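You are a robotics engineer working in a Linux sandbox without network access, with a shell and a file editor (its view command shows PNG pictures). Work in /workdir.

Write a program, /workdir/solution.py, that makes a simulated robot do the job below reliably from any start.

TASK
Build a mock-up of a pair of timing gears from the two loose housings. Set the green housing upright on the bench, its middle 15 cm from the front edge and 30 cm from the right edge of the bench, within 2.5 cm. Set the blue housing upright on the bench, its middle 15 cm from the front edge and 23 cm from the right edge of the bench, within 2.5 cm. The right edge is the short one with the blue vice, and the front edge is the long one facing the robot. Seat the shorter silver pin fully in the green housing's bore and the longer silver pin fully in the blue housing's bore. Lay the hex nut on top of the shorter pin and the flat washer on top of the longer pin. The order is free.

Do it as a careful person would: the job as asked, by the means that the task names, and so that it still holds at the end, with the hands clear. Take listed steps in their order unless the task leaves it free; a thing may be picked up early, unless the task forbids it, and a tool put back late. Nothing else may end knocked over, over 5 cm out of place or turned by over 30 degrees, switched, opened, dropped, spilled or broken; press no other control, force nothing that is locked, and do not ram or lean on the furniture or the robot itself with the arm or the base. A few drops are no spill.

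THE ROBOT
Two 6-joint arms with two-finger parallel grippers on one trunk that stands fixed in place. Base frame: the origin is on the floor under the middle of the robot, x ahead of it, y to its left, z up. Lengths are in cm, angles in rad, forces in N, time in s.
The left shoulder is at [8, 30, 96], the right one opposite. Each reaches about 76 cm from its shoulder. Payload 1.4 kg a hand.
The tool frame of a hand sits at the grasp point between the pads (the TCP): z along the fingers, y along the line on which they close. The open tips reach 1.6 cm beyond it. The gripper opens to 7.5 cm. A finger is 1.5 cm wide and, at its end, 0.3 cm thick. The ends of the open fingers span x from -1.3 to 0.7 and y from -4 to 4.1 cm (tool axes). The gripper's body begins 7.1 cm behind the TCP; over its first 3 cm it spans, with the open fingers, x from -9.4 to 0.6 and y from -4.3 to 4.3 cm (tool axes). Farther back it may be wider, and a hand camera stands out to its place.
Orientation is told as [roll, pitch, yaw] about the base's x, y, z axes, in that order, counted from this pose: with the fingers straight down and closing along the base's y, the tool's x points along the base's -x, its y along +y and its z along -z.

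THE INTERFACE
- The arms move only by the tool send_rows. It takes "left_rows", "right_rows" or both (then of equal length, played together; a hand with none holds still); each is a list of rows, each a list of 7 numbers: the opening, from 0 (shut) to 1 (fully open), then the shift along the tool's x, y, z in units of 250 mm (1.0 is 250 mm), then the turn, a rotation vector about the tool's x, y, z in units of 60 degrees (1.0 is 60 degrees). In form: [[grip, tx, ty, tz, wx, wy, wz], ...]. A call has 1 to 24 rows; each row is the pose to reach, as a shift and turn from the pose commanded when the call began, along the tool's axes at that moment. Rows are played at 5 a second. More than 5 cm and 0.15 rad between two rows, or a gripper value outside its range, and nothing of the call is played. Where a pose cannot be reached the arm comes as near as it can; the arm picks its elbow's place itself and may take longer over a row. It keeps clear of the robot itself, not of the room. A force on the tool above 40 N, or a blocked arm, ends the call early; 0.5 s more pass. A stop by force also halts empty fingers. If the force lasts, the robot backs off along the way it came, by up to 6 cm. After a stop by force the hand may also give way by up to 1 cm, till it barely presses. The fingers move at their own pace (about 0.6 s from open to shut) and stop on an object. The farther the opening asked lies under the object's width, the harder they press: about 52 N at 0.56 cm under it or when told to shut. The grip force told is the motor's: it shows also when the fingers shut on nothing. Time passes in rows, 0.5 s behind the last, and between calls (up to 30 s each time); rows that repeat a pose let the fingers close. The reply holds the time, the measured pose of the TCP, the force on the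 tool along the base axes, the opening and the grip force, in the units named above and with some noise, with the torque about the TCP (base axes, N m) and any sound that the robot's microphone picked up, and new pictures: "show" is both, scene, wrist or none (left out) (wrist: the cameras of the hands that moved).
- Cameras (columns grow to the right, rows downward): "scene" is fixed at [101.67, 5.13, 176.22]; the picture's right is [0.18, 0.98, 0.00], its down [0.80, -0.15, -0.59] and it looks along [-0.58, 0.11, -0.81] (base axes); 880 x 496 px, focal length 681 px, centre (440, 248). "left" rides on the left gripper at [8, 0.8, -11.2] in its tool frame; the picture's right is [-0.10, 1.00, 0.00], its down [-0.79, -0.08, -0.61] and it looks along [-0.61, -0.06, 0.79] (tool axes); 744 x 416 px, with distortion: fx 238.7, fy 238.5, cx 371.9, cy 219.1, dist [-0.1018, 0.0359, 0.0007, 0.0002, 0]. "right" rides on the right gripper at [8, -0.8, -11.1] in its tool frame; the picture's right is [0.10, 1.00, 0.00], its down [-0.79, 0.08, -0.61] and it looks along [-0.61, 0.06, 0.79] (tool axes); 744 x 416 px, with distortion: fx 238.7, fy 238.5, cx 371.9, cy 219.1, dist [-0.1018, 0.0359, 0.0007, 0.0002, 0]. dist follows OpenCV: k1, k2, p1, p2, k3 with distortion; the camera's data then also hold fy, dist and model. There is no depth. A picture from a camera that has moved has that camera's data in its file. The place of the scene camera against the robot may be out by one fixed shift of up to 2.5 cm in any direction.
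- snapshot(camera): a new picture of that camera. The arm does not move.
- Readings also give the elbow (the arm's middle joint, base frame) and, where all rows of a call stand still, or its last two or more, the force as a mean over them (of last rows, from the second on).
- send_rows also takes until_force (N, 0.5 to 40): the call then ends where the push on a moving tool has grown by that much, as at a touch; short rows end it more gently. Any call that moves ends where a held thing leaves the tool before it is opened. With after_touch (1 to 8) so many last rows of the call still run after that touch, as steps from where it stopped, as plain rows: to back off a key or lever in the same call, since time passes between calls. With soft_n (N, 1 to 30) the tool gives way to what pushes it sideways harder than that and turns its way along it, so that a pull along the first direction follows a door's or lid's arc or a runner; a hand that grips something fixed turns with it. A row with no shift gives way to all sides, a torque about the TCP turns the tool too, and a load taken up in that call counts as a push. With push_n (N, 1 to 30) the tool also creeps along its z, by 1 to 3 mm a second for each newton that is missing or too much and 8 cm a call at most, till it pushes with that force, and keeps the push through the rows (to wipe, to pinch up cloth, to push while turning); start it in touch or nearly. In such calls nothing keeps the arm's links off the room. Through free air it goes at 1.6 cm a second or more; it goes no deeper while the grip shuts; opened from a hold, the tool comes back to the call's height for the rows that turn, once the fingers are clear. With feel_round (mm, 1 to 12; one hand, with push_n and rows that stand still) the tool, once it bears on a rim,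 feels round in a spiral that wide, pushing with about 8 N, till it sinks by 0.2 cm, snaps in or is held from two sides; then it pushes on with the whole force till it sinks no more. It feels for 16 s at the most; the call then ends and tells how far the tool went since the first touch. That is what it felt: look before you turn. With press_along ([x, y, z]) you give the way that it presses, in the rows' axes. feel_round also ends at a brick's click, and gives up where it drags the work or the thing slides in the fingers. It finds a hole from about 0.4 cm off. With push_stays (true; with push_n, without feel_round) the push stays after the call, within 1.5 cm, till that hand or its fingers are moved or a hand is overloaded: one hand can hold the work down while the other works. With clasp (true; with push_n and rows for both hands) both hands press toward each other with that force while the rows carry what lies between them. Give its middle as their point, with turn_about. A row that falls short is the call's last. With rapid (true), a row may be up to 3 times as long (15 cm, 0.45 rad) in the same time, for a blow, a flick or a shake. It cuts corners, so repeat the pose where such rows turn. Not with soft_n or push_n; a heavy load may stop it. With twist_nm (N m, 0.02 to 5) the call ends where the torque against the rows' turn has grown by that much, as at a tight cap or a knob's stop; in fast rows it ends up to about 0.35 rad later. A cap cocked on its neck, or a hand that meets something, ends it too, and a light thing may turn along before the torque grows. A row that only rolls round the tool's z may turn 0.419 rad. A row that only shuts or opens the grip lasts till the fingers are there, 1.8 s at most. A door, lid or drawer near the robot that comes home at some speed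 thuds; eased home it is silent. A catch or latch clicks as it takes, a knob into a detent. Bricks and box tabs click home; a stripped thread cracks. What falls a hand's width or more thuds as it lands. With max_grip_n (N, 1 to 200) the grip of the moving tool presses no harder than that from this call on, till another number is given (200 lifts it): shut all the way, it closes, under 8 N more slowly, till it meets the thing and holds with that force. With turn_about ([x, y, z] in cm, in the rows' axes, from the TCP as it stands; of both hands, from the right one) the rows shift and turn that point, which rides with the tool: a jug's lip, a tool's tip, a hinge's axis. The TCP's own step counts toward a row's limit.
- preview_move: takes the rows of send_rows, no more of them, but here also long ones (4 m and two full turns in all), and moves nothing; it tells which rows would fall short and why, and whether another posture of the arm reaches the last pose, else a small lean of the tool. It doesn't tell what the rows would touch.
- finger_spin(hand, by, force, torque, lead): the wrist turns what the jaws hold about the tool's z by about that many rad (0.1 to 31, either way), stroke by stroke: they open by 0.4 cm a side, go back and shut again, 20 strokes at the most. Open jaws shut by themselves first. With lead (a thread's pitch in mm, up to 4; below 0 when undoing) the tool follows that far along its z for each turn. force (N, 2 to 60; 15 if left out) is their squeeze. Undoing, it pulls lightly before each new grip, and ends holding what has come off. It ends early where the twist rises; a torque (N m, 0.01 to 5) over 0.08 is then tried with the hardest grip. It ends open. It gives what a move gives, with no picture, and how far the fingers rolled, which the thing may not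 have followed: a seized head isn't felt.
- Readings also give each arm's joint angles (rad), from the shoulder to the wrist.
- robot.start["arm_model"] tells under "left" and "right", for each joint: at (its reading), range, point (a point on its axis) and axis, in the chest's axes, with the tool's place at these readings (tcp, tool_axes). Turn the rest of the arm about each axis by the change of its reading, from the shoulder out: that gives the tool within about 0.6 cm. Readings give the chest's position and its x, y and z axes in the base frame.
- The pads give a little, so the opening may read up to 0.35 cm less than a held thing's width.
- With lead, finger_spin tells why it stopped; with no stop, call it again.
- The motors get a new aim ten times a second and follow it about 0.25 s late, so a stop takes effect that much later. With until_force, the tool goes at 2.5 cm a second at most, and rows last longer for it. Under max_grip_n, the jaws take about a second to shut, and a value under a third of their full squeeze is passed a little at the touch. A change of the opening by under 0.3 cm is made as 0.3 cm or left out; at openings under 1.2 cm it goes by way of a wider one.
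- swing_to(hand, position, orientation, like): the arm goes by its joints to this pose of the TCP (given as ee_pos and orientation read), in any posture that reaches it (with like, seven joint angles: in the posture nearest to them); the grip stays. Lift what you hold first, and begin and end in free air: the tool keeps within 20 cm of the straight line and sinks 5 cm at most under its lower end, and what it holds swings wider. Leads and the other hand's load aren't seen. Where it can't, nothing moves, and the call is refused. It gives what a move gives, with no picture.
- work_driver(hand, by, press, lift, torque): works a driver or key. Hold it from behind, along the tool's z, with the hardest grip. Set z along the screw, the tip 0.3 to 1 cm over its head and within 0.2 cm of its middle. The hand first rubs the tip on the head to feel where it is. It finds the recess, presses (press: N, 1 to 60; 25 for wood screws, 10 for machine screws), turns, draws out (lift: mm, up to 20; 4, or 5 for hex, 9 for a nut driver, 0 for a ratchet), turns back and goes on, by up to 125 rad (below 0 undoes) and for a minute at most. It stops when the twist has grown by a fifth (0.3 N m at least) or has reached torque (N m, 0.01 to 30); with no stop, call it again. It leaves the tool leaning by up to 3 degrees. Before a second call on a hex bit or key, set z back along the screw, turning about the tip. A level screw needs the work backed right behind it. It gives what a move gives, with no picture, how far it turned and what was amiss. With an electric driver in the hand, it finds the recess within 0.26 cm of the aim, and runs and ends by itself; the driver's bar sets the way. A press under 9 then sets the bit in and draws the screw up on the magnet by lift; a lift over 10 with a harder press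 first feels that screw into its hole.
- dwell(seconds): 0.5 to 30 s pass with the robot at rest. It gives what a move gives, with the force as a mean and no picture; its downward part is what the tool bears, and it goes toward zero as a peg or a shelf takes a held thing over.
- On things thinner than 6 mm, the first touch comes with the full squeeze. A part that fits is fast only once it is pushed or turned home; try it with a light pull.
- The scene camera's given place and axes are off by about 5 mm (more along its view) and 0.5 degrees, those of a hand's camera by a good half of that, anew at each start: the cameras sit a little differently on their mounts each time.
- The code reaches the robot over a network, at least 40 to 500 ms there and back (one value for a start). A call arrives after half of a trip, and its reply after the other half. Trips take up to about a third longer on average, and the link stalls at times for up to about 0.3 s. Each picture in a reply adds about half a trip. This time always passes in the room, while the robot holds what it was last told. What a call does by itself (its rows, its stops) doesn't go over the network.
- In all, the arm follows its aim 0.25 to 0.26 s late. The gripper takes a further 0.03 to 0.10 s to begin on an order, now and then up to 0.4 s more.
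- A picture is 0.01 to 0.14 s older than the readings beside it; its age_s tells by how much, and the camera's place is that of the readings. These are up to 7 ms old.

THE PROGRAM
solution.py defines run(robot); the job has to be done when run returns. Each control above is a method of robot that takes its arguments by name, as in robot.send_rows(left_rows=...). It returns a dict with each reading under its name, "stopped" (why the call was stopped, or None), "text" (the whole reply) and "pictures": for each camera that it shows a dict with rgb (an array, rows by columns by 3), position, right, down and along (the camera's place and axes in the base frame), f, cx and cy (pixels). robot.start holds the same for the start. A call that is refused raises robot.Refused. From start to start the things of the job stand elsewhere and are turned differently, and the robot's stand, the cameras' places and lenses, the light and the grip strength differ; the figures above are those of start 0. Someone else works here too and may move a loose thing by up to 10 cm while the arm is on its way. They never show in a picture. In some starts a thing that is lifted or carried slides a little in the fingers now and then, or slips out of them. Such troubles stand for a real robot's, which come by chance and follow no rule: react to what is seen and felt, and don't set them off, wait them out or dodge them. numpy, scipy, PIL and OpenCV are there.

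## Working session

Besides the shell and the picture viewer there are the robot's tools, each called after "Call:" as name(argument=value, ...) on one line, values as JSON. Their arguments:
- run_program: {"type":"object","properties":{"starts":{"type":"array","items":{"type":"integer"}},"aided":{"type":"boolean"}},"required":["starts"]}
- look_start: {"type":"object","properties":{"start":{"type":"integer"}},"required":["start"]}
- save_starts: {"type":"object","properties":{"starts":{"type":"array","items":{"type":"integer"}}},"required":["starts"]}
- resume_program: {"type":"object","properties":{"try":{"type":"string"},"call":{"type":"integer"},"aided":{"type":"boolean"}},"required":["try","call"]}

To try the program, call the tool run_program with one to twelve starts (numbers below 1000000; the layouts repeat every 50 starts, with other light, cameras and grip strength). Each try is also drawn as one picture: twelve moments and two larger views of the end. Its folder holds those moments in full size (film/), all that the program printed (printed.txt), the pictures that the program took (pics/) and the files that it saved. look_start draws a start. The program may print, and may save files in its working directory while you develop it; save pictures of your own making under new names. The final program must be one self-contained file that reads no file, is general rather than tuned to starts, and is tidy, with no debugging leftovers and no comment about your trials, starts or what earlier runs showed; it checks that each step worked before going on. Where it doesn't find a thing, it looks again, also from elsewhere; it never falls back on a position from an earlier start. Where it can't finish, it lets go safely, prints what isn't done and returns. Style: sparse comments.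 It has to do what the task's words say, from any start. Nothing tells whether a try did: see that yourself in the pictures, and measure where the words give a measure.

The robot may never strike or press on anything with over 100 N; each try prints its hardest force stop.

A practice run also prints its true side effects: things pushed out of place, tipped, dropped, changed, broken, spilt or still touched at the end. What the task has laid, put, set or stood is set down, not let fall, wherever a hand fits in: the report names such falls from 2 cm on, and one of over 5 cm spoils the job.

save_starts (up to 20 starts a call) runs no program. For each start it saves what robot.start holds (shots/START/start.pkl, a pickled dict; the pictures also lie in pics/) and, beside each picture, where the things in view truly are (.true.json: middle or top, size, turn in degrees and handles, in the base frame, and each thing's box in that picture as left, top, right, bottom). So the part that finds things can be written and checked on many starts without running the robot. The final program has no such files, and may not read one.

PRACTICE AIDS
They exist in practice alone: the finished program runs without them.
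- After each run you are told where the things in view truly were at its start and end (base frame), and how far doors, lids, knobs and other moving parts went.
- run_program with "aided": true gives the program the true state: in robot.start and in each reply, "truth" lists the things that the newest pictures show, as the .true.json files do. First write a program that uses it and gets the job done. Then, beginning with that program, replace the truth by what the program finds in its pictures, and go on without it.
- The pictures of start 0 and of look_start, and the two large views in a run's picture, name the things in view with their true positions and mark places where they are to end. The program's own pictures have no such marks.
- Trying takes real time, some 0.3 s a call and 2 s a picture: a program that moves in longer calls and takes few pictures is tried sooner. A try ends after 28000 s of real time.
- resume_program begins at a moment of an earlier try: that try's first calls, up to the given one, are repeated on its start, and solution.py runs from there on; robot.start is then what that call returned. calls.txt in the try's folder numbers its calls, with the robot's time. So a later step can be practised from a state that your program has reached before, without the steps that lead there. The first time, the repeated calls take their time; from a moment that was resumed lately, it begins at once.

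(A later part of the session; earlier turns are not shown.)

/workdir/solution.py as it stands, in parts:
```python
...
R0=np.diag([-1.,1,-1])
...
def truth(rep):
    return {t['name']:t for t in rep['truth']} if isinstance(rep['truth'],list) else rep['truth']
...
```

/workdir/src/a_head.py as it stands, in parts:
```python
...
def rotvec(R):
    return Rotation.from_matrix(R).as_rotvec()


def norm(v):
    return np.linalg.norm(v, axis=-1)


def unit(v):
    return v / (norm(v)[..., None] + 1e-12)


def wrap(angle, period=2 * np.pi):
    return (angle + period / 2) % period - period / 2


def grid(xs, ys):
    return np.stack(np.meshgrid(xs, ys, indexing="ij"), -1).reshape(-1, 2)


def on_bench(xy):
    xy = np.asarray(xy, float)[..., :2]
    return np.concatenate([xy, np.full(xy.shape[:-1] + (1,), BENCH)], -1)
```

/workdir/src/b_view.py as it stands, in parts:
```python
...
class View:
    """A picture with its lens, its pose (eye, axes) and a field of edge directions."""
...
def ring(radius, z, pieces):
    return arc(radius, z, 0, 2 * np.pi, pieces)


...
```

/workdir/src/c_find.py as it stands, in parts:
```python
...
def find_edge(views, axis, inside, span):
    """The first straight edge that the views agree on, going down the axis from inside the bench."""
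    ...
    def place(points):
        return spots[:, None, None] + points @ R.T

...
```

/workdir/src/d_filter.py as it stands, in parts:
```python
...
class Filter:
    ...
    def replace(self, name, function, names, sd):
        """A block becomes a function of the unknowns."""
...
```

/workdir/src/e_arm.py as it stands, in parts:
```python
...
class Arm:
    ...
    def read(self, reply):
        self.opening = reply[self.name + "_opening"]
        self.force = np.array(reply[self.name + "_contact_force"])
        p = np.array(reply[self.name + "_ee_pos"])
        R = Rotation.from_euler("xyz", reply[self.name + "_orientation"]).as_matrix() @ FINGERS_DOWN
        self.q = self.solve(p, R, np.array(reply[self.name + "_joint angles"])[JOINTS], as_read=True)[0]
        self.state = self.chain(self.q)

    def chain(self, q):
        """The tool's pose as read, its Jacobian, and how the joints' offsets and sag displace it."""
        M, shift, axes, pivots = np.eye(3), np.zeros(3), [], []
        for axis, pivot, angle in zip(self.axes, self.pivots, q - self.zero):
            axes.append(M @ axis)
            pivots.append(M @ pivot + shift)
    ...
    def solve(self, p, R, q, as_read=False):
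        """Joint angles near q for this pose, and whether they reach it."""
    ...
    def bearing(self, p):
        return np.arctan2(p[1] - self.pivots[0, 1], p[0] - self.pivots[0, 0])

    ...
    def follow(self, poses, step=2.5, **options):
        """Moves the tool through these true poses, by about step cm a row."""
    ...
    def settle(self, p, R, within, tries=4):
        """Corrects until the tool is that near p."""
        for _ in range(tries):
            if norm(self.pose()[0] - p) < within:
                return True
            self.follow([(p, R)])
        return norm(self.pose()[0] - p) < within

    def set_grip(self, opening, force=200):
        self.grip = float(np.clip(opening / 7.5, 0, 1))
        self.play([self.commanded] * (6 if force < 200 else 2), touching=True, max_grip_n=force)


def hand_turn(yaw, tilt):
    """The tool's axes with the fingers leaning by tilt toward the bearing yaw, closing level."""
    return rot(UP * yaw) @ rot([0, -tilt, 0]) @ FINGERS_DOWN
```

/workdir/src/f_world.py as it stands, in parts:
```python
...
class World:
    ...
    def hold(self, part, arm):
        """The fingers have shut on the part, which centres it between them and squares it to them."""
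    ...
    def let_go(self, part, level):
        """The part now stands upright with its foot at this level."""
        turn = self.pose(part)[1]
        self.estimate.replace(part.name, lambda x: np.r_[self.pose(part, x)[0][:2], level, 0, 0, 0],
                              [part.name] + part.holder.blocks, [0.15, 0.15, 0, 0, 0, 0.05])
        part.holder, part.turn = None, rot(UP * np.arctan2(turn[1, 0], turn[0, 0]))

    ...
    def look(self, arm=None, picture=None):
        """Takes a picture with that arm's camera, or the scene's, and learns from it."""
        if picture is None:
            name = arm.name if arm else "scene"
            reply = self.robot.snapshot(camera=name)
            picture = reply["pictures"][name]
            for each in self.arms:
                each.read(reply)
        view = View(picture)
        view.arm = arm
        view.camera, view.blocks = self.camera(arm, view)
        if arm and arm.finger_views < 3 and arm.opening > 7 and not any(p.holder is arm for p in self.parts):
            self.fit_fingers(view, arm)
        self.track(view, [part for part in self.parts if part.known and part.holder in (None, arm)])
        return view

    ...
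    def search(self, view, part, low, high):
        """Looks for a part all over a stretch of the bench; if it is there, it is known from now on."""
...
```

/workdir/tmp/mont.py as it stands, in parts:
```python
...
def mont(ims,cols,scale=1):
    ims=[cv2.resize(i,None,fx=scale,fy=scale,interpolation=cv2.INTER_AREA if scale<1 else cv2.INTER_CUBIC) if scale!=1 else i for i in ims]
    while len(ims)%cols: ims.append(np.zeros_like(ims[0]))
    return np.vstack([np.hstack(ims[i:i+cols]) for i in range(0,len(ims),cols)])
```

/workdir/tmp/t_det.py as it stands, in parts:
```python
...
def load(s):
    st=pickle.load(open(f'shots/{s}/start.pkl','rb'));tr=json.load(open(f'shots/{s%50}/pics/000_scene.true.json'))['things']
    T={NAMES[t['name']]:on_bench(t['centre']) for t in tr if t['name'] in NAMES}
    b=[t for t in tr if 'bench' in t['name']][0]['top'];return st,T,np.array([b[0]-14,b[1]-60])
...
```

```bash
cd /workdir; cat tmp/t_rep.py; echo ------; cat tmp/t_det.py; echo -----; cat tmp/t_edge.py; echo ----; cat tmp/mont.py; echo ----; cat solution.py | head -120; ls shots | head -80 | tr '\n' ' '; ls shots/3 shots/3/*
```

```text
import pickle,json,sys,time,glob
exec(''.join(open(f).read() for f in sorted(glob.glob('src/[a-f]_*.py'))))
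np.set_printoptions(precision=2,suppress=True,linewidth=200)
NAMES={'spare bearing housing':'green','chipped bearing housing':'blue','short aluminium pin':'short','aluminium pin':'long','nut':'nut','washer':'washer'}
class Fake: pass
def align(W,T):
    A=np.array([W.place(p)[:2] for p in W.parts]);B=np.array([min(T.values(),key=lambda t:norm(t[:2]-a))[:2] for a in A])
    a,b=A-A.mean(0),B-B.mean(0);th=np.arctan2((a[:,0]*b[:,1]-a[:,1]*b[:,0]).sum(),(a*b).sum())
    return norm(a@rot(UP*th)[:2,:2].T-b),A.mean(0)-B.mean(0),np.degrees(th)
if __name__=='__main__':
  for run in sys.argv[1:]:
    r=Fake();r.start=pickle.load(open(run+'/start.pkl','rb'));L=pickle.load(open(run+'/log.pkl','rb'))
    T={NAMES[t['name']]:on_bench(t['centre']) for t in r.start['truth'] if t['name'] in NAMES}
    W=World(r);notes=[];W.note=lambda v,p,sc,su,sh,k:notes.append('%s %.2f/%.1f'%(p.kind[:2],sc,su))
    t0=time.time();v=W.look(None,r.start['pictures']['scene']);views=[v]
    for p in W.parts[:2]: W.search(v,p,[25,-45],[75,45])
    H=np.array([W.place(p) for p in W.parts[:2]])
    front=find_edge([v],0,H[:,0].min()-2,(H[:,1].min(),H[:,1].max()+15));print('front',front)
    for p in W.parts[2:]: W.search(v,p,[front-1,H[:,1].min()-22],[front+33,H[:,1].max()+25])
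    print(notes,time.time()-t0,align(W,T));n=0
    for i,e in enumerate(L):
        if not e['rep']['pictures'] or e['rep'][e['hand']+'_opening']<7: continue
        n+=1
        a=W.arms[e['hand']=='left'];p0,R0=a.pose();a.read(e['rep']);p1,R1=a.pose()
        keep=np.exp(-(norm(p1-p0)+15*norm(rotvec(R1@R0.T)))/25);W.estimate.fade(a.blocks[1],keep,a.SWAY*np.sqrt(1.02-keep**2))
        notes.clear();t0=time.time();v=W.look(a,e['rep']['pictures'][a.name]);p2,R2=a.pose()
        if e['hand']=='right' and n<8: views.append(v)
        if n%22 in(1,2,3,4,8,12,16): print(i,a.name[0],' '.join(notes),'| jump',p2-p1,'%.2f'%np.degrees(norm(rotvec(R2@R1.T))),'err %.2f'%align(W,T)[0].max(),'pz',np.array([W.place(p)[2]-82 for p in W.parts[2:4]]),'%.1fs'%(time.time()-t0))
    print(align(W,T),[W.estimate.x[W.estimate.at[a.blocks[2]]][3:] for a in W.arms])
    W.aim(views[0],W.estimate.x)
    print('edges',find_edge(views,0,H[:,0].min()-2,(H[:,1].min(),H[:,1].max()+15)),find_edge(views,1,H[:,1].min()-2,(front+2,front+24)),[t['top'] for t in r.start['truth'] if 'bench' in t['name']])
------
import pickle,json,sys,time
exec(''.join(open(f'src/{n}.py').read() for n in('a_head','b_view','c_find')))
np.set_printoptions(precision=2,suppress=True,linewidth=200)
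NAMES={'spare bearing housing':'green','chipped bearing housing':'blue','short aluminium pin':'short','aluminium pin':'long','nut':'nut','washer':'washer'}
S=[s+k for k in(0,50,100) for s in range(20)]
def load(s):
    st=pickle.load(open(f'shots/{s}/start.pkl','rb'));tr=json.load(open(f'shots/{s%50}/pics/000_scene.true.json'))['things']
    T={NAMES[t['name']]:on_bench(t['centre']) for t in tr if t['name'] in NAMES}
    b=[t for t in tr if 'bench' in t['name']][0]['top'];return st,T,np.array([b[0]-14,b[1]-60])
if __name__=='__main__':
  out={}
  for s in S:
    st,T,c=load(s);v=View(st['pictures']['scene']);t0=time.time()
    off=None;row={}
    for k in('green','blue','short','long','nut','washer'):
        P,sc=scan(v,k,c-2,c+[34,70])
        if off is None: off=P[np.argmax(sc)]-T[k]
        d=norm(P-T[k]-off);oth=np.min([norm(P-T[o]-off)-(3.5 if o in HOUSINGS else 1.5) for o in T if o!=k],0)
        i=np.argmax(np.where(d<1.5,sc,-9));j=np.argmax(np.where((d>3)&(oth>0),sc,-9));l=np.argmax(np.where((d>3)&(oth<=0),sc,-9))
        row[k]=(sc[i],sc[j],sc[l],*(P[j]-on_bench(c))[:2])
    out[s]=row
  print(time.time()-t0)
  for k in row:
    A=np.array([out[s][k] for s in S]);print(k,'true',np.percentile(A[:,0],[0,5,20,50]),'false',np.percentile(A[:,1],[50,80,95,100]),'others',np.percentile(A[:,2],[50,100]))
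    for s,a in zip(S,A):
        if a[0]<a[1]+.08: print('   ',s,a)
-----
exec(open('tmp/t_det.py').read().split("if __name__")[0])
def edge_profile(view, axis, at, span, turn=0):
    along = np.arange(*span, 0.25)
    xy = np.empty((len(at), len(along), 2))
    xy[..., axis] = at[:, None] + turn * (along - along.mean())
    xy[..., 1 - axis] = along
    uv = view.project(on_bench(xy))
    log = cv2.blur(np.log(sample(view.rgb, uv) + 25), (13, 1))
    step = np.sqrt(((np.roll(log,2,0) - np.roll(log,-2,0)) ** 2).mean(-1));step[:2]=0;step[-2:]=0
    seen = view.shows(uv)
    return (step**2/(step**2+.03**2) * seen).sum(1) / np.maximum(seen.sum(1), len(along) / 2)
im=np.zeros((60*12,1200,3),np.uint8)
for n,s in enumerate(S):
    st,T,c=load(s);v=View(st['pictures']['scene'])
    off=[]
    for k in HOUSINGS:
        P,sc=scan(v,k,T[k][:2]-5,T[k][:2]+5);off.append(P[np.argmax(sc)]-T[k])
    c=c+(off[1]+(off[1]-off[0])*.3)[:2]
    for ax,span in((0,(c[1]+5,c[1]+65)),(1,(c[0]+2,c[0]+24))):
        at=c[ax]+np.arange(10,-5,-.1)
        p=np.max([edge_profile(v,ax,at,span,t) for t in np.radians(np.arange(-2,2.1,.5))],0)
        im[n*12:n*12+11,ax*600:ax*600+600]=cv2.applyColorMap((np.repeat(p,4)[None]*255).astype(np.uint8),cv2.COLORMAP_JET)
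    cv2.putText(im,str(s),(0,n*12+10),0,.4,(255,255,255))
im[::3,[400,1000]]=255
cv2.imwrite('tmp/a.png',im)
----
import cv2,numpy as np,sys
def mont(ims,cols,scale=1):
    ims=[cv2.resize(i,None,fx=scale,fy=scale,interpolation=cv2.INTER_AREA if scale<1 else cv2.INTER_CUBIC) if scale!=1 else i for i in ims]
    while len(ims)%cols: ims.append(np.zeros_like(ims[0]))
    return np.vstack([np.hstack(ims[i:i+cols]) for i in range(0,len(ims),cols)])
----
import numpy as np, pickle, time
from scipy.spatial.transform import Rotation as Rot
R0=np.diag([-1.,1,-1])
def rv(v): return Rot.from_rotvec(v).as_matrix()
def vec(R): return Rot.from_matrix(R).as_rotvec()
def ori(e): return Rot.from_euler('xyz',e).as_matrix()@R0
def pose(yaw,tilt): return rv([0,0,np.radians(yaw)])@rv([0,-np.radians(tilt),0])@R0
LOG=[]
class Arm:
    def __init__(s,robot,hand):
        s.r=robot;s.h=hand;s.last=robot.start;s.g=1.
        s.cp,s.cR=s.read()
    def read(s): return np.array(s.last[s.h+'_ee_pos']),ori(s.last[s.h+'_orientation'])
    def go(s,p,R=None,g=None,step=3.,n=None,hold=1,tag='',**kw):
        p=np.array(p,float)
        if R is None:R=s.cR
        if g is not None:s.g=g
        d=s.cR.T@(p-s.cp);w=vec(s.cR.T@R)
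        if n is None:n=max(1,int(np.ceil(max(np.linalg.norm(d)/step,np.linalg.norm(w)/.12))))
        rows=[[s.g,*(d*min(k,n)/n/25),*(w*min(k,n)/n/(np.pi/3))] for k in range(1,n+1+hold)]
        s.last=s.r.send_rows(**{s.h+'_rows':[[float(x) for x in r] for r in rows]},**kw)
        s.cp,s.cR=p,R
        LOG.append(dict(hand=s.h,cp=p,cR=R,rep=s.last,tag=tag))
        rp,rR=s.read()
        if tag and tag[0]=='!': print(tag,'cmd',p.round(2),'err',(rp-p).round(2),np.degrees(vec(rR@R.T)).round(2),'F',s.last[s.h+'_contact_force'],'op',s.last[s.h+'_opening'],s.last[s.h+'_grasp_force'],s.last['stopped'],s.last['time'])
        return s.last
def save(): pickle.dump(LOG,open('log.pkl','wb'))
def truth(rep):
    return {t['name']:t for t in rep['truth']} if isinstance(rep['truth'],list) else rep['truth']
def run(robot):
    T=truth(robot.start);rng=np.random.default_rng(1)
    c=lambda n:np.array(T[n]['centre'])
    for hand,by,name in(('right',-30,'chipped bearing housing'),('left',30,'spare bearing housing')):
        a=Arm(robot,hand)
        home=a.cp.copy()
        if home[2]<95: a.go([home[0]-5,home[1],97]);home=a.cp.copy()
        h=c(name)
        def az(p): return np.degrees(np.arctan2(p[1]-by,p[0]-6))
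        a.go([h[0]-4,h[1],96],pose(az(h),15))
        for g in (1,.7,.4,.2):
            a.go(a.cp,g=g,hold=2,show='wrist',tag='finger')
        a.g=1
        for dx,z,dy,t in((0,90.5,0,0),(3,90.5,0,0),(1,90.5,50,5),(1,90.5,-50,5),(-1,90.5,0,25)):
            a.go([h[0]+dx,h[1],z],pose(az(h)+dy,t+(10 if np.hypot(h[0]+dx-6,h[1]-by)>44 else 0)),show='wrist',tag='close')
        cen=np.mean([c(n) for n in ('nut','washer',name)],0)
        for k in range(16):
            for _ in range(100):
                p=np.array([rng.uniform(cen[0]-10,cen[0]+4),rng.uniform(cen[1]-10,cen[1]+10),rng.uniform(91.5,97)])
                t=rng.uniform(0,40);r=np.hypot(p[0]-6,p[1]-by)
                if r<40+.42*t: break
            a.go(p,pose(az(p)+rng.uniform(-40,40),t),show='wrist',tag='cal')
        a.go([30,by,100],pose(0,10))
    pickle.dump(robot.start,open('start.pkl','wb'))
    save()
0 1 10 100 101 102 103 104 105 106 107 108 109 11 110 111 112 113 114 115 116 117 118 119 12 13 14 15 16 17 18 19 2 3 4 5 50 51 52 53 54 55 56 57 58 59 6 60 61 62 63 64 65 66 67 68 69 7 8 9 shots/3/start.pkl

shots/3:
pics
start.pkl

shots/3/pics:
000_left.json
000_left.png
000_left.true.json
000_right.json
000_right.png
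000_right.true.json
000_scene.json
000_scene.png
000_scene.true.json
```

View /workdir/start0/pics/000_scene.png

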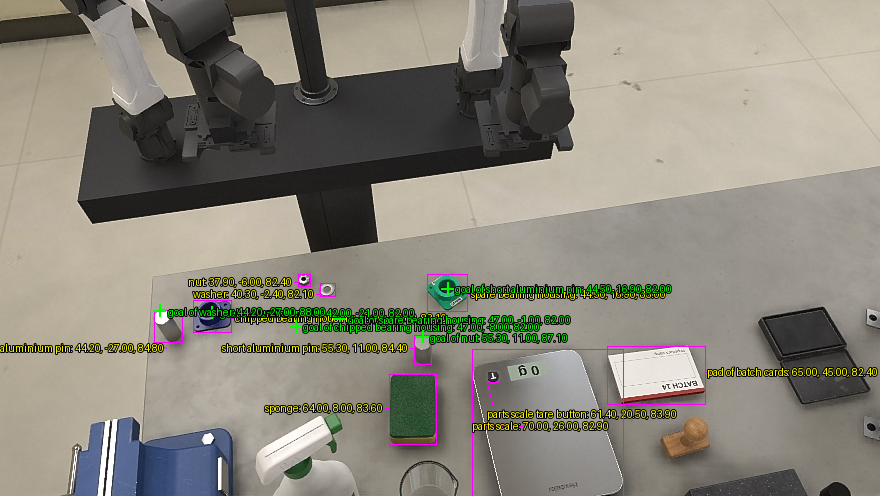

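```bash
cd /workdir; df -h . | tail -1; ls runs/003_start3/pics | head -5; cat > tmp/lay.py <<'E'
exec(open('tmp/t_det.py').read().split("if __name__")[0])
for s in range(20):
    st,T,c=load(s)
    print('%2d'%s,c,' '.join('%s(%4.1f,%4.1f)'%(k[:2],*(T[k][:2]-c)) for k in('green','blue','short','long','nut','washer')),np.array(st['right_ee_pos']).round(),np.array(st['left_ee_pos']).round(),np.array(st['pictures']['scene']['position']).round())
E
python3 tmp/lay.py; python3 - <<'E'
import cv2,glob,sys
sys.path.insert(0,'tmp')
from mont import mont
fs=sorted(glob.glob('runs/003_start3/pics/*right.png'))
cv2.imwrite('tmp/a.png',mont([cv2.imread(fs[i]) for i in (0,1,5,12)],2))
E
```

```text
/dev/vda        252G  1.9G   80G   3% /
000_left.json
000_left.png
000_right.json
000_right.png
000_scene.json
 0 [ 32. -31.] gr(12.5,47.9) bl(10.0,10.0) sh(23.3,42.0) lo(12.2, 4.0) nu( 5.9,25.0) wa( 8.3,28.6) [ 25. -11. 103.] [ 31.  30. 103.] [102.   5. 176.]
 1 [ 42. -26.] gr( 9.0,48.7) bl( 8.5,17.5) sh(12.2,37.2) lo(20.0, 6.9) nu( 7.5,23.5) wa( 1.9,28.4) [ 40. -30.  89.] [40. 30. 89.] [ 92. -84. 165.]
 2 [ 42. -31.] gr(13.8,45.7) bl(11.6,15.4) sh(20.9,54.2) lo(22.4,24.9) nu( 5.7,37.6) wa( 1.8,22.8) [ 40. -30.  88.] [ 26.  47. 103.] [107.  26. 182.]
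 3 [ 32. -31.] gr(10.3,41.4) bl( 7.7,14.3) sh(13.2,54.5) lo(21.4, 8.0) nu( 9.2,25.6) wa( 1.1,17.6) [ 28. -18. 103.] [ 27.  45. 103.] [100.  53. 178.]
 4 [ 37. -31.] gr( 9.7,44.0) bl(11.4,11.7) sh(23.4,32.9) lo(23.4,23.3) nu(13.2,36.7) wa( 3.7,15.8) [ 25. -12. 104.] [ 31.  30. 103.] [ 71. -52. 158.]
 5 [ 37. -36.] gr(12.2,44.1) bl(13.7, 9.3) sh(22.5,30.2) lo(27.2, 6.1) nu(12.4,37.2) wa( 6.8,22.8) [ 28. -19. 103.] [ 31.  30. 103.] [112.  16. 177.]
 6 [ 37. -31.] gr( 9.8,53.0) bl( 6.7,12.0) sh(14.4,36.0) lo(22.6,17.0) nu( 1.3,40.8) wa( 2.7,24.1) [ 25. -11. 103.] [ 31.  30. 103.] [127.  55. 151.]
 7 [ 37. -26.] gr(11.4,54.6) bl( 8.4,19.4) sh(21.0,57.0) lo(22.3,23.1) nu(12.2,41.3) wa(15.5,13.9) [ 40. -30.  88.] [ 23.  50. 103.] [100. -18. 174.]
 8 [ 42. -31.] gr( 8.5,51.1) bl( 6.2,19.7) sh(19.0,43.7) lo(18.8,16.9) nu( 9.9,39.0) wa( 6.1,25.5) [ 25. -11. 103.] [ 26.  46. 103.] [120.  65. 164.]
 9 [ 37. -26.] gr( 9.9,53.3) bl( 9.1,14.1) sh(21.2,48.4) lo(27.1, 7.6) nu( 4.5,46.2) wa( 1.4,18.3) [ 25. -11. 103.] [ 24.  47. 103.] [114.  98. 199.]
10 [ 37. -26.] gr(10.1,43.7) bl(11.3, 7.0) sh(13.9,55.4) lo(27.7,25.5) nu(18.3,36.6) wa( 9.2,20.8) [ 39. -30.  88.] [ 25.  48. 103.] [ 76. -49. 160.]
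11 [ 32. -31.] gr( 9.7,50.0) bl( 9.2, 8.5) sh(19.6,46.1) lo(26.3,18.8) nu( 9.3,23.9) wa( 7.0,17.4) [ 25. -11. 103.] [ 27.  45. 103.] [ 57. -40. 174.]
12 [ 32. -31.] gr( 9.7,41.6) bl( 7.9,17.5) sh(10.9,51.8) lo(27.8, 5.7) nu( 2.0,32.3) wa( 4.9,10.6) [ 25. -12. 103.] [ 31.  30. 103.] [109.  20. 173.]
13 [ 37. -31.] gr(10.8,41.0) bl(11.1,15.8) sh(17.4,43.8) lo(21.0,25.5) nu( 5.3,25.3) wa( 9.3,30.3) [ 24. -13. 103.] [ 24.  12. 103.] [ 98. -17. 174.]
14 [ 37. -31.] gr(11.1,55.1) bl( 9.0,11.1) sh(20.1,53.5) lo(19.3, 9.2) nu( 4.6,30.0) wa( 3.6, 9.1) [ 24. -13. 104.] [ 27.  45. 103.] [108.  31. 179.]
15 [ 37. -36.] gr( 8.5,39.5) bl( 9.9,15.8) sh(22.7,35.5) lo(22.8,22.5) nu( 3.1,47.8) wa( 2.7,14.6) [ 28. -19. 103.] [ 31.  30. 103.] [128.  36. 154.]
16 [ 37. -31.] gr( 9.7,50.2) bl( 7.9,12.5) sh( 7.6,41.5) lo(20.6,18.5) nu(12.1,37.3) wa( 2.4,20.1) [ 25. -11. 103.] [ 31.  30. 103.] [ 49. -62. 149.]
17 [ 42. -31.] gr( 9.1,53.6) bl( 8.3, 5.9) sh(11.7,43.1) lo(16.3,13.9) nu( 3.7,36.3) wa( 5.8,28.4) [ 29. -16. 103.] [ 27.  46. 103.] [ 96. -35. 165.]
18 [ 42. -36.] gr( 6.5,53.2) bl( 8.9,14.5) sh(21.0,51.8) lo(27.6, 6.5) nu(13.9,42.1) wa( 5.9,26.8) [ 25. -12. 104.] [39. 30. 89.] [122.   3. 169.]
19 [ 32. -31.] gr( 8.4,52.5) bl( 7.7, 5.1) sh(15.9,39.0) lo(17.6, 7.1) nu( 9.4,41.6) wa( 8.6,16.4) [ 24. -13. 103.] [ 31.  30. 103.] [ 99.   7. 179.]
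```

View /workdir/tmp/a.png

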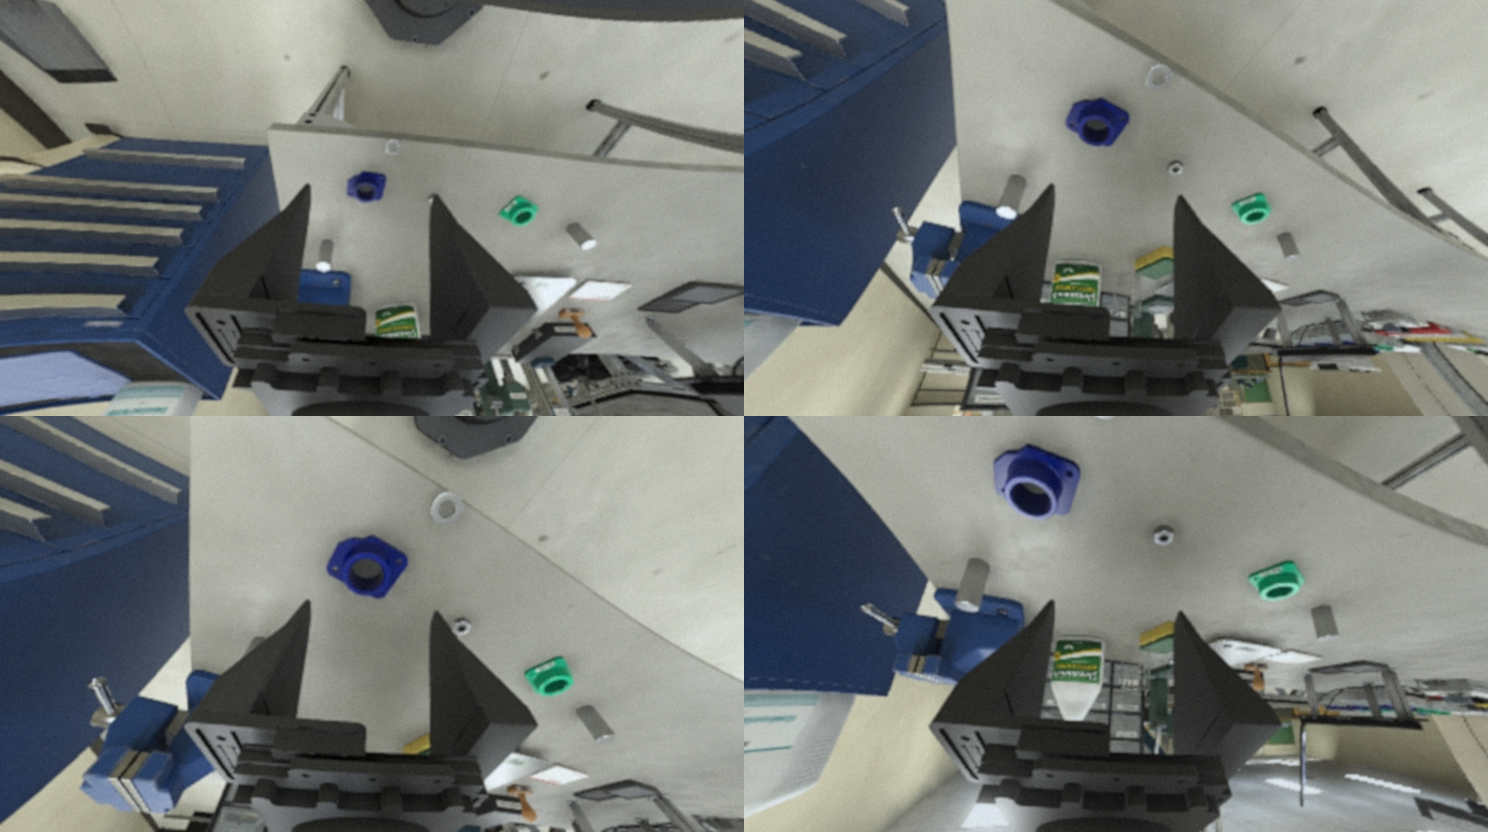

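```bash
cd /workdir; mkdir -p dev; cat > src/g_plan.py <<'E'


# ---------------------------------------------------------------- planning

FINGER = np.array([[0.6, 0.3, 1.6], [-0.4, 0.3, 1.6], [0.7, 0.5, 0.2], [-1.7, 0.4, 0.2], [0.7, 0.8, -1.4],
                   [-1.5, 0.8, -1.4], [-3.6, 0.6, -1.4], [0.7, 1.7, -3.2], [-2.4, 1.7, -3.2], [-5.5, 1.2, -3.2],
                   [0.7, 2.3, -4.8], [-3, 2.3, -4.8], [-7, 2.3, -4.8]])
BODY = np.array([[x, y, z, 1.0] for x in (-0.3, -4.3, -8.4) for y in (-3.4, 0, 3.4) for z in (-6.5, -10)]
                + [[8, 0, -11.2, 3.0], [4, 0, -12, 2.5]])

# The point of the pads (tool x, z) that goes on the part's axis, the tips' height over its foot, the squeeze.
GRIP = {"green": (-0.1, 0.9, 0.7, 40), "blue": (-0.1, 0.9, 0.75, 40), "short": (-0.2, 0.6, 2.6, 200),
        "long": (-0.2, 0.6, 3.1, 200), "nut": (0.1, 1.3, 0.15, 25), "washer": (0.4, 1.5, 0.0, 20)}


def width(kind):
    return 1.6 if kind == "nut" else 2 * SIZE[kind][0]


def hand_balls(opening):
    """The hand's outside as balls (x, y, z, radius) in the tool frame."""
    finger = np.c_[FINGER + [0, opening / 2, 0], np.zeros(len(FINGER))]
    return np.vstack([finger, finger * [1, -1, 1, 1], BODY])


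def grip_pose(kind, foot, yaw, tilt):
    x, z, tips, _ = GRIP[kind]
    R = hand_turn(yaw, tilt)
    return foot - R @ [x, 0, z] * [1, 1, 0] + UP * (tips - (R @ FINGER[0])[2]), R


def columns(kind, p, R):
    """Upright cylinders (x, y, radius, top) that cover a part."""
    radius, height = SIZE[kind]
    out = [[*(p + R[:, 2] * z)[:2], radius, p[2] + max(z * R[2, 2] + radius * norm(R[:2, 2]), 0)]
           for z in np.linspace(0, height, 3)]
    if kind in HOUSINGS:
        corners = p + np.c_[grid([-1.7, 1.7], [-1.2, 1.2]), np.zeros(4)] @ R.T
        out += [[x, y, 1.45, z + FLANGE[2]] for x, y, z in corners]
    return np.array(out)


def gaps(balls, p, R, obstacles):
    """From each ball of a hand at this pose to each obstacle: the gap sideways and the gap above it."""
    centres, radii = p + balls[:, :3] @ R.T, balls[:, 3:]
    return (norm(centres[:, None, :2] - obstacles[:, :2]) - obstacles[:, 2] - radii,
            centres[:, 2:] - obstacles[:, 3] - radii)


def best_yaw(arm, kind, foot, tilt, yaws, obstacles, back):
    """The cost and yaw of the best way to stand the hand at a part, or None."""
    balls, options = hand_balls(width(kind) + 1.6), []
    for yaw in yaws:
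        p, R = grip_pose(kind, foot, yaw, tilt)
        centres = p + balls[:, :3] @ R.T
        room = min(np.maximum(*gaps(balls, p, R, obstacles)).min(), (centres[:, 2] - balls[:, 3])[-2:].min() - BENCH)
        deep = (centres[:, 0] + balls[:, 3])[centres[:, 2] < BENCH + 12].max() - max(back, foot[0] + 1)
        if room > 0.1:
            cost = 0.5 * wrap(yaw - arm.bearing(foot)) ** 2 + max(1.2 - room, 0) ** 2 + 0.3 * max(deep, 0)
            options.append((cost, yaw, p, R))
    for cost, yaw, p, R in sorted(options, key=lambda option: option[0])[:6]:
        margin = min(arm.margin(p + UP * lift, R) for lift in (0, 2.5))
        if margin > 0.03:
            return cost + 6 * max(0.4 - margin, 0) ** 2, yaw
    return None


def route(start, end, balls, obstacles, floor):
    """Poses from above start to above end, with the TCP over floor and else as low as the obstacles allow."""
    (p0, R0), (p1, R1) = start, end
    turn = rotvec(R1 @ R0.T)
    count = int(max(norm(p1 - p0) / 1.2, norm(turn) / 0.06)) + 2
    t = np.linspace(0, 1, count)
    aside = np.cross(UP, p1 - p0)
    turns, best = [rot(s * turn) @ R0 for s in t], None
    for bend in (0, 0.15, -0.15, 0.3, -0.3, 0.5, -0.5):
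        for skew in (1, 0.6, 1.6):
            path = p0 + np.outer(t, p1 - p0) + np.outer(bend * np.sin(np.pi * t ** skew), aside)
            path[:, 2] = floor
            for p, R in zip(path, turns):
                sideways, above = gaps(balls, p, R, obstacles)
                p[2] += np.max(1.0 - above[sideways < 1.0], initial=0)
            away = norm(path[:, None, :2] - path[:, :2])
            path[:, 2] = (path[:, 2] - 1.5 * np.maximum(away - 1.2, 0)).max(1)
            cost = (path[:, 2].mean() + path[:, 2].max()) / 2 + 3 * abs(bend) + 2 * (path[:, 0].max() - max(p0[0], p1[0]))
            if best is None or cost < best[0]:
                best = cost, path
    return list(zip(best[1], turns))
E
cat > src/h_job.py <<'E'


# ---------------------------------------------------------------- the job

class Trouble(Exception):
    pass


class Job(World):
    def obstacles(self, *but):
        known = [part for part in self.parts if part.known and part.holder is None and part not in but]
        return np.vstack([[[0, 0, 0, 0]]] + [columns(part.kind, *self.pose(part)) for part in known])

    def within_reach(self, arm, p, R):
        """p, drawn in toward the shoulder as far as need be."""
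        inward = -unit((p - arm.pivots[0]) * [1, 1, 0])
        for _ in range(25):
            if arm.margin(p, R) > 0.1:
                break
            p = p + inward
        return p

    def travel(self, arm, p, R):
        """Takes the empty hand over everything to this pose."""
        here, turned = arm.pose()
        high = BENCH + 10
        path = []
        if here[2] < high - 1:
            path.append((here + UP * 2.5, turned))
            path.append((self.within_reach(arm, np.r_[here[:2], high], turned), turned))
        if p[2] < high:
            path.append((self.within_reach(arm, np.r_[p[:2], high], R), R))
        if not arm.follow(path + [(p, R)]):
            raise Trouble(f"the {arm.name} arm met something")

    def park(self, arm):
        p = np.array([27, arm.pivots[0, 1] * 1.1, BENCH + 18])
        if norm(arm.pose()[0] - p) > 4:
            self.travel(arm, p, hand_turn(0, 0.1))

    def use(self, arm):
        for other in self.arms:
            if other is not arm:
                self.park(other)

    def overlook(self, arm, x, y, yaw=0.0):
        R = hand_turn(yaw, 0.15)
        self.travel(arm, self.within_reach(arm, np.array([x, y, BENCH + 13]), R), R)
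        return self.look(arm)

    def survey(self):
        scene = self.look(None, self.robot.start["pictures"]["scene"])
        for part in self.parts[:2]:
            self.search(scene, part, [25, -45], [75, 45])
        H = np.array([self.place(p) for p in self.parts[:2]])
        front = find_edge([scene], 0, H[:, 0].min() - 2, (H[:, 1].min(), H[:, 1].max() + 15))
        views = []
        for arm in self.arms:
            self.park(arm)
        scene = self.look()
        for part in self.parts[2:]:
            self.search(scene, part, [front - 3, H[:, 1].min() - 20], [front + 32, H[:, 1].max() + 20])
        for arm in self.arms:
            self.use(arm)
            side = np.sign(arm.pivots[0, 1])
            for y in (24, 6):
                views.append(self.overlook(arm, front + 6, side * y, -side * 0.2))
        views.append(scene)
        self.aim(scene, self.estimate.x)
        front = find_edge(views, 0, H[:, 0].min() - 2, (H[:, 1].min(), H[:, 1].max() + 15))
        right = find_edge(views, 1, H[:, 1].min() - 2, (front + 2, front + 24))
        self.corner = np.array([front, right])
        pins = sorted(self.parts[2:4], key=lambda pin: self.place(pin)[2])
        self.say("corner", self.corner, "pins", [self.place(pin)[2] - BENCH for pin in pins])
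        for pin, kind in zip(pins, PINS):
            self.name_pin(pin, kind)

    def name_pin(self, pin, kind):
        estimate, i = self.estimate, self.estimate.at[pin.name][2]
        estimate.x[i] += SIZE[pin.kind][1] - SIZE[kind][1]
        estimate.x, estimate.cov = estimate.fit(lambda x: x[[i]] - BENCH, [pin.name], estimate.x, 0.1)
        estimate.x[i], estimate.cov[i], estimate.cov[:, i] = BENCH, 0, 0
        pin.kind = kind

    def goal(self, part):
        if part.kind in HOUSINGS:
            return on_bench(self.corner + FROM_EDGES[part.kind])
        below = self.part(GOES_ON[part.kind])
        return self.place(below) + UP * (0 if part.kind in PINS else SIZE[below.kind][1])

    def plan(self, part, goal):
        """The arm, its tilt and its yaws for taking the part and for setting it down."""
        (foot, R), best = self.pose(part), (np.inf,)
        base = [self.part(GOES_ON[part.kind])] if part.kind in GOES_ON else []
        back = self.corner[0] + 26
        for arm in self.arms:
            for tilt in np.radians(np.arange(10, 56, 5)):
                if 1.5 * tilt ** 2 > best[0]:
                    break
                yaws = arm.bearing(foot) + np.radians(np.arange(-70, 71, 10))
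                if part.kind == "nut":
                    yaws = np.arctan2(R[1, 0], R[0, 0]) + np.radians(np.arange(0, 360, 60))
                take = best_yaw(arm, part.kind, foot, tilt, yaws, self.obstacles(part), back)
                yaws = arm.bearing(goal) + np.radians(np.arange(-60, 61, 10))
                put = take and best_yaw(arm, part.kind, goal, tilt, yaws, self.obstacles(part, *base), back)
                if put and take[0] + put[0] + 1.5 * tilt ** 2 < best[0]:
                    best = take[0] + put[0] + 1.5 * tilt ** 2, arm, tilt, take[1], put[1]
        if len(best) == 1:
            raise Trouble(f"no hand can take the {part.kind} to its place")
        self.say("plan", part.kind, best[1].name, np.degrees(best[2:]), "cost %.2f" % best[0])
        return best[1:]

    def take(self, part, arm, tilt, yaw):
        def pose(lift=0.0):
            p, R = grip_pose(part.kind, self.place(part), yaw, tilt)
            return p + UP * lift, R

        self.use(arm)
        arm.grip = 1.0
        p, R = pose()
        self.travel(arm, p + UP * 2 - 3 * R[:, 2], R)
        if part not in self.look(arm).seen:
            raise Trouble(f"the {part.kind} is gone")
        arm.grip = (width(part.kind) + 2.4) / 7.5
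        arm.follow([pose(1.5)])
        if part not in self.look(arm).seen:
            raise Trouble(f"the {part.kind} is gone")
        arm.grip = (width(part.kind) + 1.4) / 7.5
        arm.settle(*pose(1.0), 0.08)
        self.say("above", arm.pose()[0] - pose(1.0)[0])
        arm.follow([pose(-0.2 if part.kind == "washer" else 0)], step=0.5, touching=part.kind == "washer")
        if part.kind != "washer":
            arm.settle(*pose(), 0.12, 2)
        self.say("at", arm.pose()[0] - pose()[0], arm.force)
        self.look(arm)
        self.say("at", arm.pose()[0] - pose()[0])
        arm.set_grip(0, GRIP[part.kind][3])
        self.say("grip", arm.opening)
        if abs(arm.opening - width(part.kind) + 0.1) > 0.35:
            raise Trouble(f"the grip missed the {part.kind}")
        self.hold(part, arm)

    def aimed(self, part, arm, foot, yaw):
        """The tool's pose that stands the held part upright with its foot there."""
        (tool, turned), (p, R) = arm.pose(), self.pose(part)
        R_tool = rot(np.cross(R[:, 2], UP)) @ turned
        R_tool = rot(UP * wrap(yaw - np.arctan2(R_tool[1, 1], R_tool[0, 1]) + np.pi / 2)) @ R_tool
        return foot - R_tool @ turned.T @ (p - tool), R_tool

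    def deliver(self, part, arm, yaw):
        rim = SIZE[GOES_ON[part.kind]][1] if part.kind in PINS else 0

        def pose(lift):
            return self.aimed(part, arm, self.goal(part) + UP * lift, yaw)

        tool, turned = arm.pose()
        arm.follow([(tool + UP * 1.5, turned)], step=0.6)
        self.look(arm)
        tool, turned = arm.pose()
        p, R = self.pose(part)
        radius = 3.4 if part.kind in HOUSINGS else SIZE[part.kind][0]
        load = (p + np.vstack([ring(radius, 0, 3).reshape(-1, 3), [0, 0, 0]]) @ R.T - tool) @ turned
        balls = np.vstack([hand_balls(arm.opening), np.c_[load, np.zeros(len(load))]])
        path = route((tool, turned), pose(0), balls, self.obstacles(), tool[2])
        self.say("route", np.array([p[2] - tool[2] for p, _ in path]).max())
        arm.follow(path + [pose(rim + 1.0)], step=1.5)
        for _ in range(3):
            self.look(arm)
            self.say("hover", self.place(part) - self.goal(part), arm.opening)
            if norm((self.place(part) - self.goal(part))[:2]) < 0.04 and _:
                break
            arm.settle(*pose(rim + 0.5), 0.04)
        self.say("hover", self.place(part) - self.goal(part), arm.opening)
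        arm.follow([pose(-0.25)], step=0.3, touching=True)
        self.say("down", self.place(part) - self.goal(part), arm.force)
        self.look(arm)
        self.say("down", self.place(part) - self.goal(part), arm.force)
        arm.set_grip(width(part.kind) + 1.4)
        self.let_go(part, self.goal(part)[2])
        tool, turned = arm.pose()
        arm.follow([(tool + UP * 1.0, turned), (tool + UP * 2 - 3 * turned[:, 2], turned)], step=0.8)
        arm.set_grip(7.5)
        self.look(arm)
        self.say("left", self.place(part) - self.goal(part))

    def say(self, *a):
        pass

    def work(self):
        self.survey()
        for kind in ("blue", "green", "long", "short", "nut", "washer"):
            part = self.part(kind)
            arm, tilt, take, put = self.plan(part, self.goal(part))
            self.take(part, arm, tilt, take)
            self.deliver(part, arm, put)
        for arm in self.arms:
            self.park(arm)


def run(robot):
    try:
        Job(robot).work()
    except Trouble as trouble:
        print("Not done:", trouble)
E
cat > dev/hook.py <<'E'


# ======== dev hook
import pickle, copy, traceback, time
np.set_printoptions(precision=2, suppress=True, linewidth=200)
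NAMES={'spare bearing housing':'green','chipped bearing housing':'blue','short aluminium pin':'short','aluminium pin':'long','nut':'nut','washer':'washer'}
class Tap:
    def __init__(s, robot):
        s.r=robot; s.start=robot.start; s.Refused=robot.Refused; s.calls=[]; s.truth={}; s.npic=0; s.take(s.start)
    def take(s, rep):
        for t in rep.get('truth') or []:
            if t['name'] in NAMES: s.truth[NAMES[t['name']]]=t
        s.last=rep
    def __getattr__(s, name):
        def call(**kw):
            rep=getattr(s.r,name)(**kw); s.take(rep)
            small={k:v for k,v in rep.items() if k not in('pictures','truth')}
            s.calls.append((name,kw,small,{k:(t['centre'],t.get('tilt'),t.get('yaw')) for k,t in s.truth.items()}))
            if rep['stopped']: OUT.append('   !! stopped call %d: %s'%(len(s.calls),rep['stopped']))
            return rep
        return call
OUT=[];LOOKS=[]
def _say(s,*a):
    t=s.robot.truth; extra=''
    cur=getattr(s,'_cur',None)
    if cur and t and cur in t:
        c=np.array(t[cur]['centre'],float)
        ref=np.array(t[GOES_ON[cur]]['centre'],float) if cur in GOES_ON else np.zeros(3)
        extra=' | T %s z%.2f tilt %s'%((c-ref)[:2],c[2]-82-SIZE[cur][1]/2,t[cur].get('tilt'))
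    OUT.append('%d '%len(s.robot.calls)+' '.join('%.2f'%x if isinstance(x,float) else str(x) for x in a)+extra)
Job.say=_say
_take=Job.take
def take(s,part,*a,**k):
    s._cur=part.kind; return _take(s,part,*a,**k)
Job.take=take
NOTES=[]
World.note=lambda s,v,p,sc,su,sh,k:NOTES.append('%s%s %.2f/%.1f'%(p.kind[:2],'*' if su<0 else '',sc,su))
_look=World.look
def state(s):
    r=s.robot; s.robot=None
    for a in s.arms:a.robot=None
    def plain(o): return {k:(v.name if isinstance(v,(Arm,Part)) else v) for k,v in o.__dict__.items() if k not in('estimate','robot')}
    d=copy.deepcopy(dict(est=s.estimate.__dict__,arms=[plain(a) for a in s.arms],parts=[plain(p) for p in s.parts],corner=s.corner))
    s.robot=r
    for a in s.arms:a.robot=r
    return d
def look(s,arm=None,picture=None):
    if NOTES: OUT.append('     found '+' '.join(NOTES)); NOTES.clear()
    st=state(s); p0=arm.pose()[0] if arm else 0
    v=_look(s,arm,picture)
    pic=picture or s.robot.last['pictures'][arm.name if arm else 'scene']
    LOOKS.append(dict(state=st,arm=arm and arm.name,call=len(s.robot.calls),truth=copy.deepcopy(s.robot.truth),pic={**pic,'rgb':cv2.imencode('.png',pic['rgb'])[1]},rep={k:x for k,x in s.robot.last.items() if k not in('pictures','truth')}))
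    OUT.append('     L%d %s %s jump %s'%(len(LOOKS)-1,arm.name[0] if arm else 's',' '.join(NOTES),arm.pose()[0]-p0 if arm else '')); NOTES.clear()
    return v
World.look=look
_run=run
def run(robot):
    tap=Tap(robot);t0=time.process_time()
    try: _run(tap)
    except Exception:
        OUT.append(traceback.format_exc()); print(OUT[-1][-600:])
    st={k:v for k,v in robot.start.items()}
    pickle.dump(dict(start=st,calls=tap.calls,looks=LOOKS),open('log.pkl','wb'))
    open('out.txt','w').write('\n'.join(OUT)+'\n')
    print('calls',len(tap.calls),'looks',len(LOOKS),'cpu %.0f'%(time.process_time()-t0))
E
cat > build.sh <<'E'
#!/bin/bash
# build.sh [dev]
cd /workdir; cat src/[a-z]_*.py > solution.py; [ "$1" = dev ] && cat dev/hook.py >> solution.py; python3 -m py_compile solution.py
E
chmod +x build.sh; ./build.sh dev
```

```text
(no output)
```

Call:
run_program(starts=[13], aided=true)

```text
start 13: the program ran to its end; ended at 6 s after 3 calls; force stops 0; side effects: none; picture: runs/006_start13/film.png
truly, at the start (base frame, cm): spare bearing housing middle [47.8, 10.0, 83.0], turned 10.0 degrees; right bench top top [51.0, 29.0, 82.0], turned -90.0 degrees; chipped bearing housing middle [48.1, -15.2, 83.1], turned -7.0 degrees; short aluminium pin middle [54.4, 12.8, 84.4], turned -27.0 degrees; bore top [47.8, 10.0, 82.0], turned 30.0 degrees; aluminium pin middle [58.0, -5.5, 84.8], turned -95.0 degrees; bore top [48.1, -15.2, 82.0], turned -19.0 degrees; nut middle [42.3, -5.7, 82.4], turned 98.0 degrees; washer middle [46.3, -0.7, 82.1], turned -99.0 degrees
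truly, at the end (base frame, cm): spare bearing housing middle [47.8, 10.0, 83.0], turned 10.0 degrees; right bench top top [51.0, 29.0, 82.0], turned -90.0 degrees; chipped bearing housing middle [48.1, -15.2, 83.1], turned -7.0 degrees; short aluminium pin middle [54.4, 12.8, 84.4], turned -27.0 degrees; bore top [47.8, 10.0, 82.0], turned 30.0 degrees; aluminium pin middle [58.0, -5.5, 84.8], turned -95.0 degrees; bore top [48.1, -15.2, 82.0], turned -19.0 degrees; nut middle [42.3, -5.7, 82.4], turned 98.0 degrees; washer middle [46.3, -0.7, 82.1], turned -99.0 degrees; parts scale tare button middle [66.4, 20.5, 83.9], slid to -0.0 (shut 0.0, open 0.2)
truly, parts that move: parts scale tare button slides from 0 (shut) to 2 (open) mm: -0 at the start, -0 to -0 on the way, -0 at the end
", line 1158, in run
    try: _run(tap)
         ~~~~^^^^^
  File "solution.py", line 1097, in run
    Job(robot).work()
    ~~~~~~~~~~~~~~~^^
  File "solution.py", line 1085, in work
    self.survey()
    ~~~~~~~~~~~^^
  File "solution.py", line 955, in survey
    scene = self.look()
  File "solution.py", line 1149, in look
    v=_look(s,arm,picture)
  File "solution.py", line 651, in look
    each.read(reply)
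    ~~~~~~~~~^^^^^^^
  File "solution.py", line 441, in read
    self.opening = reply[self.name + "_opening"]
                   ~~~~~^^^^^^^^^^^^^^^^^^^^^^^^
KeyError: 'right_opening'

calls 3 looks 1 cpu 1
```

```bash
cd /workdir; python3 - <<'E'
import pickle
L=pickle.load(open('runs/006_start13/log.pkl','rb'))
for c in L['calls'][1:]: print(c[0],{k:v for k,v in c[1].items() if 'rows' not in k},c[2])
E
cat runs/006_start13/out.txt | head -5
```

```text
send_rows {'show': 'none'} {'stopped': None, 'text': "time: 5.8\nleft_ee_pos: [26.96, 33.19, 99.8]\nleft_orientation: [0.003, -0.092, -0.002]\nleft_contact_force: [0.2, -0.7, 1.6]\nleft_torque: [0.03, 0.02, 0.01]\nleft_opening: 7.5\nleft_grasp_force: 0.1\nleft_joint angles: [-0.131, -0.145, 0.0, 1.876, 1.319, 1.562, -0.131]\nleft_elbow: [4.19, 29.79, 122.1]\nright_ee_pos: [26.96, -33.03, 99.62]\nright_orientation: [-0.002, -0.087, 0.004]\nright_contact_force: [-0.9, 0.3, 0.3]\nright_torque: [-0.06, 0.05, -0.05]\nright_opening: 7.5\nright_grasp_force: 0.0\nright_joint angles: [-0.126, -0.141, 0.0, 1.881, 1.316, 1.562, -0.129]\nright_elbow: [4.29, -29.79, 122.11]\nleft joints allow a turn about the tool's z of: [2.094, -2.269]\nchest position: [-0.01, -0.01, 96.01]\nchest axes: [[1.0, 0.0, 0.0], [0.0, 1.0, 0.0], [0.0, 0.0, 1.0]]", 'time': 5.8, 'left_ee_pos': [26.96, 33.19, 99.8], 'left_orientation': [0.003, -0.092, -0.002], 'left_contact_force': [0.2, -0.7, 1.6], 'left_torque': [0.03, 0.02, 0.01], 'left_opening': 7.5, 'left_grasp_force': 0.1, 'left_joint angles': [-0.131, -0.145, 0.0, 1.876, 1.319, 1.562, -0.131], 'left_elbow': [4.19, 29.79, 122.1], 'right_ee_pos': [26.96, -33.03, 99.62], 'right_orientation': [-0.002, -0.087, 0.004], 'right_contact_force': [-0.9, 0.3, 0.3], 'right_torque': [-0.06, 0.05, -0.05], 'right_opening':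 7.5, 'right_grasp_force': 0.0, 'right_joint angles': [-0.126, -0.141, 0.0, 1.881, 1.316, 1.562, -0.129], 'right_elbow': [4.29, -29.79, 122.11], "left joints allow a turn about the tool's z of": [2.094, -2.269], 'chest position': [-0.01, -0.01, 96.01], 'chest axes': [[1.0, 0.0, 0.0], [0.0, 1.0, 0.0], [0.0, 0.0, 1.0]]}
snapshot {'camera': 'scene'} {'stopped': None, 'text': 'taken', 'taken': ''}
     L0 s  jump 
     found gr* 0.87/-1.0 gr 0.88/0.3 bl* 0.89/-1.0 bl 0.90/0.3
Traceback (most recent call last):
  File "solution.py", line 1158, in run
    try: _run(tap)
```

```bash
cd /workdir; python3 - <<'E'
import pickle
L=pickle.load(open('runs/006_start13/log.pkl','rb'))
print({k:v for k,v in L['start']['pictures']['left'].items() if k!='rgb'})
import re
s=open('src/e_arm.py').read()
s=s.replace('''        self.q = self.solve(p, R, np.array(reply[self.name + "_joint angles"])[JOINTS], as_read=True)[0]
        self.state = self.chain(self.q)
''','''        self.q = self.solve(p, R, np.array(reply[self.name + "_joint angles"])[JOINTS], as_read=True)[0]
        self.state = self.chain(self.q)

    def read_picture(self, view):
        R = view.axes @ self.mount[1].T
        self.q = self.solve(view.eye - R @ self.mount[0], R, self.q, as_read=True)[0]
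        self.state = self.chain(self.q)
''')
open('src/e_arm.py','w').write(s)
s=open('src/f_world.py').read()
s=s.replace('''        if picture is None:
            name = arm.name if arm else "scene"
            reply = self.robot.snapshot(camera=name)
            picture = reply["pictures"][name]
            for each in self.arms:
                each.read(reply)
        view = View(picture)
''','''        name = arm.name if arm else "scene"
        view = View(picture or self.robot.snapshot(camera=name)["pictures"][name])
        if arm:
            arm.read_picture(view)
''')
open('src/f_world.py','w').write(s)
E
./build.sh dev
```

```text
{'position': array([ 16.22,  13.47, 114.43]), 'right': array([ 0.1001,  0.9949, -0.0095]), 'down': array([ 0.7835, -0.073 ,  0.6171]), 'along': array([ 0.6132, -0.0692, -0.7869]), 'f': 238.7, 'cx': 371.9, 'cy': 219.1, 'fy': 238.5, 'dist': array([-0.1018,  0.0359,  0.0007,  0.0002,  0.    ]), 'model': 'radial', 'age_s': 0.028}
```

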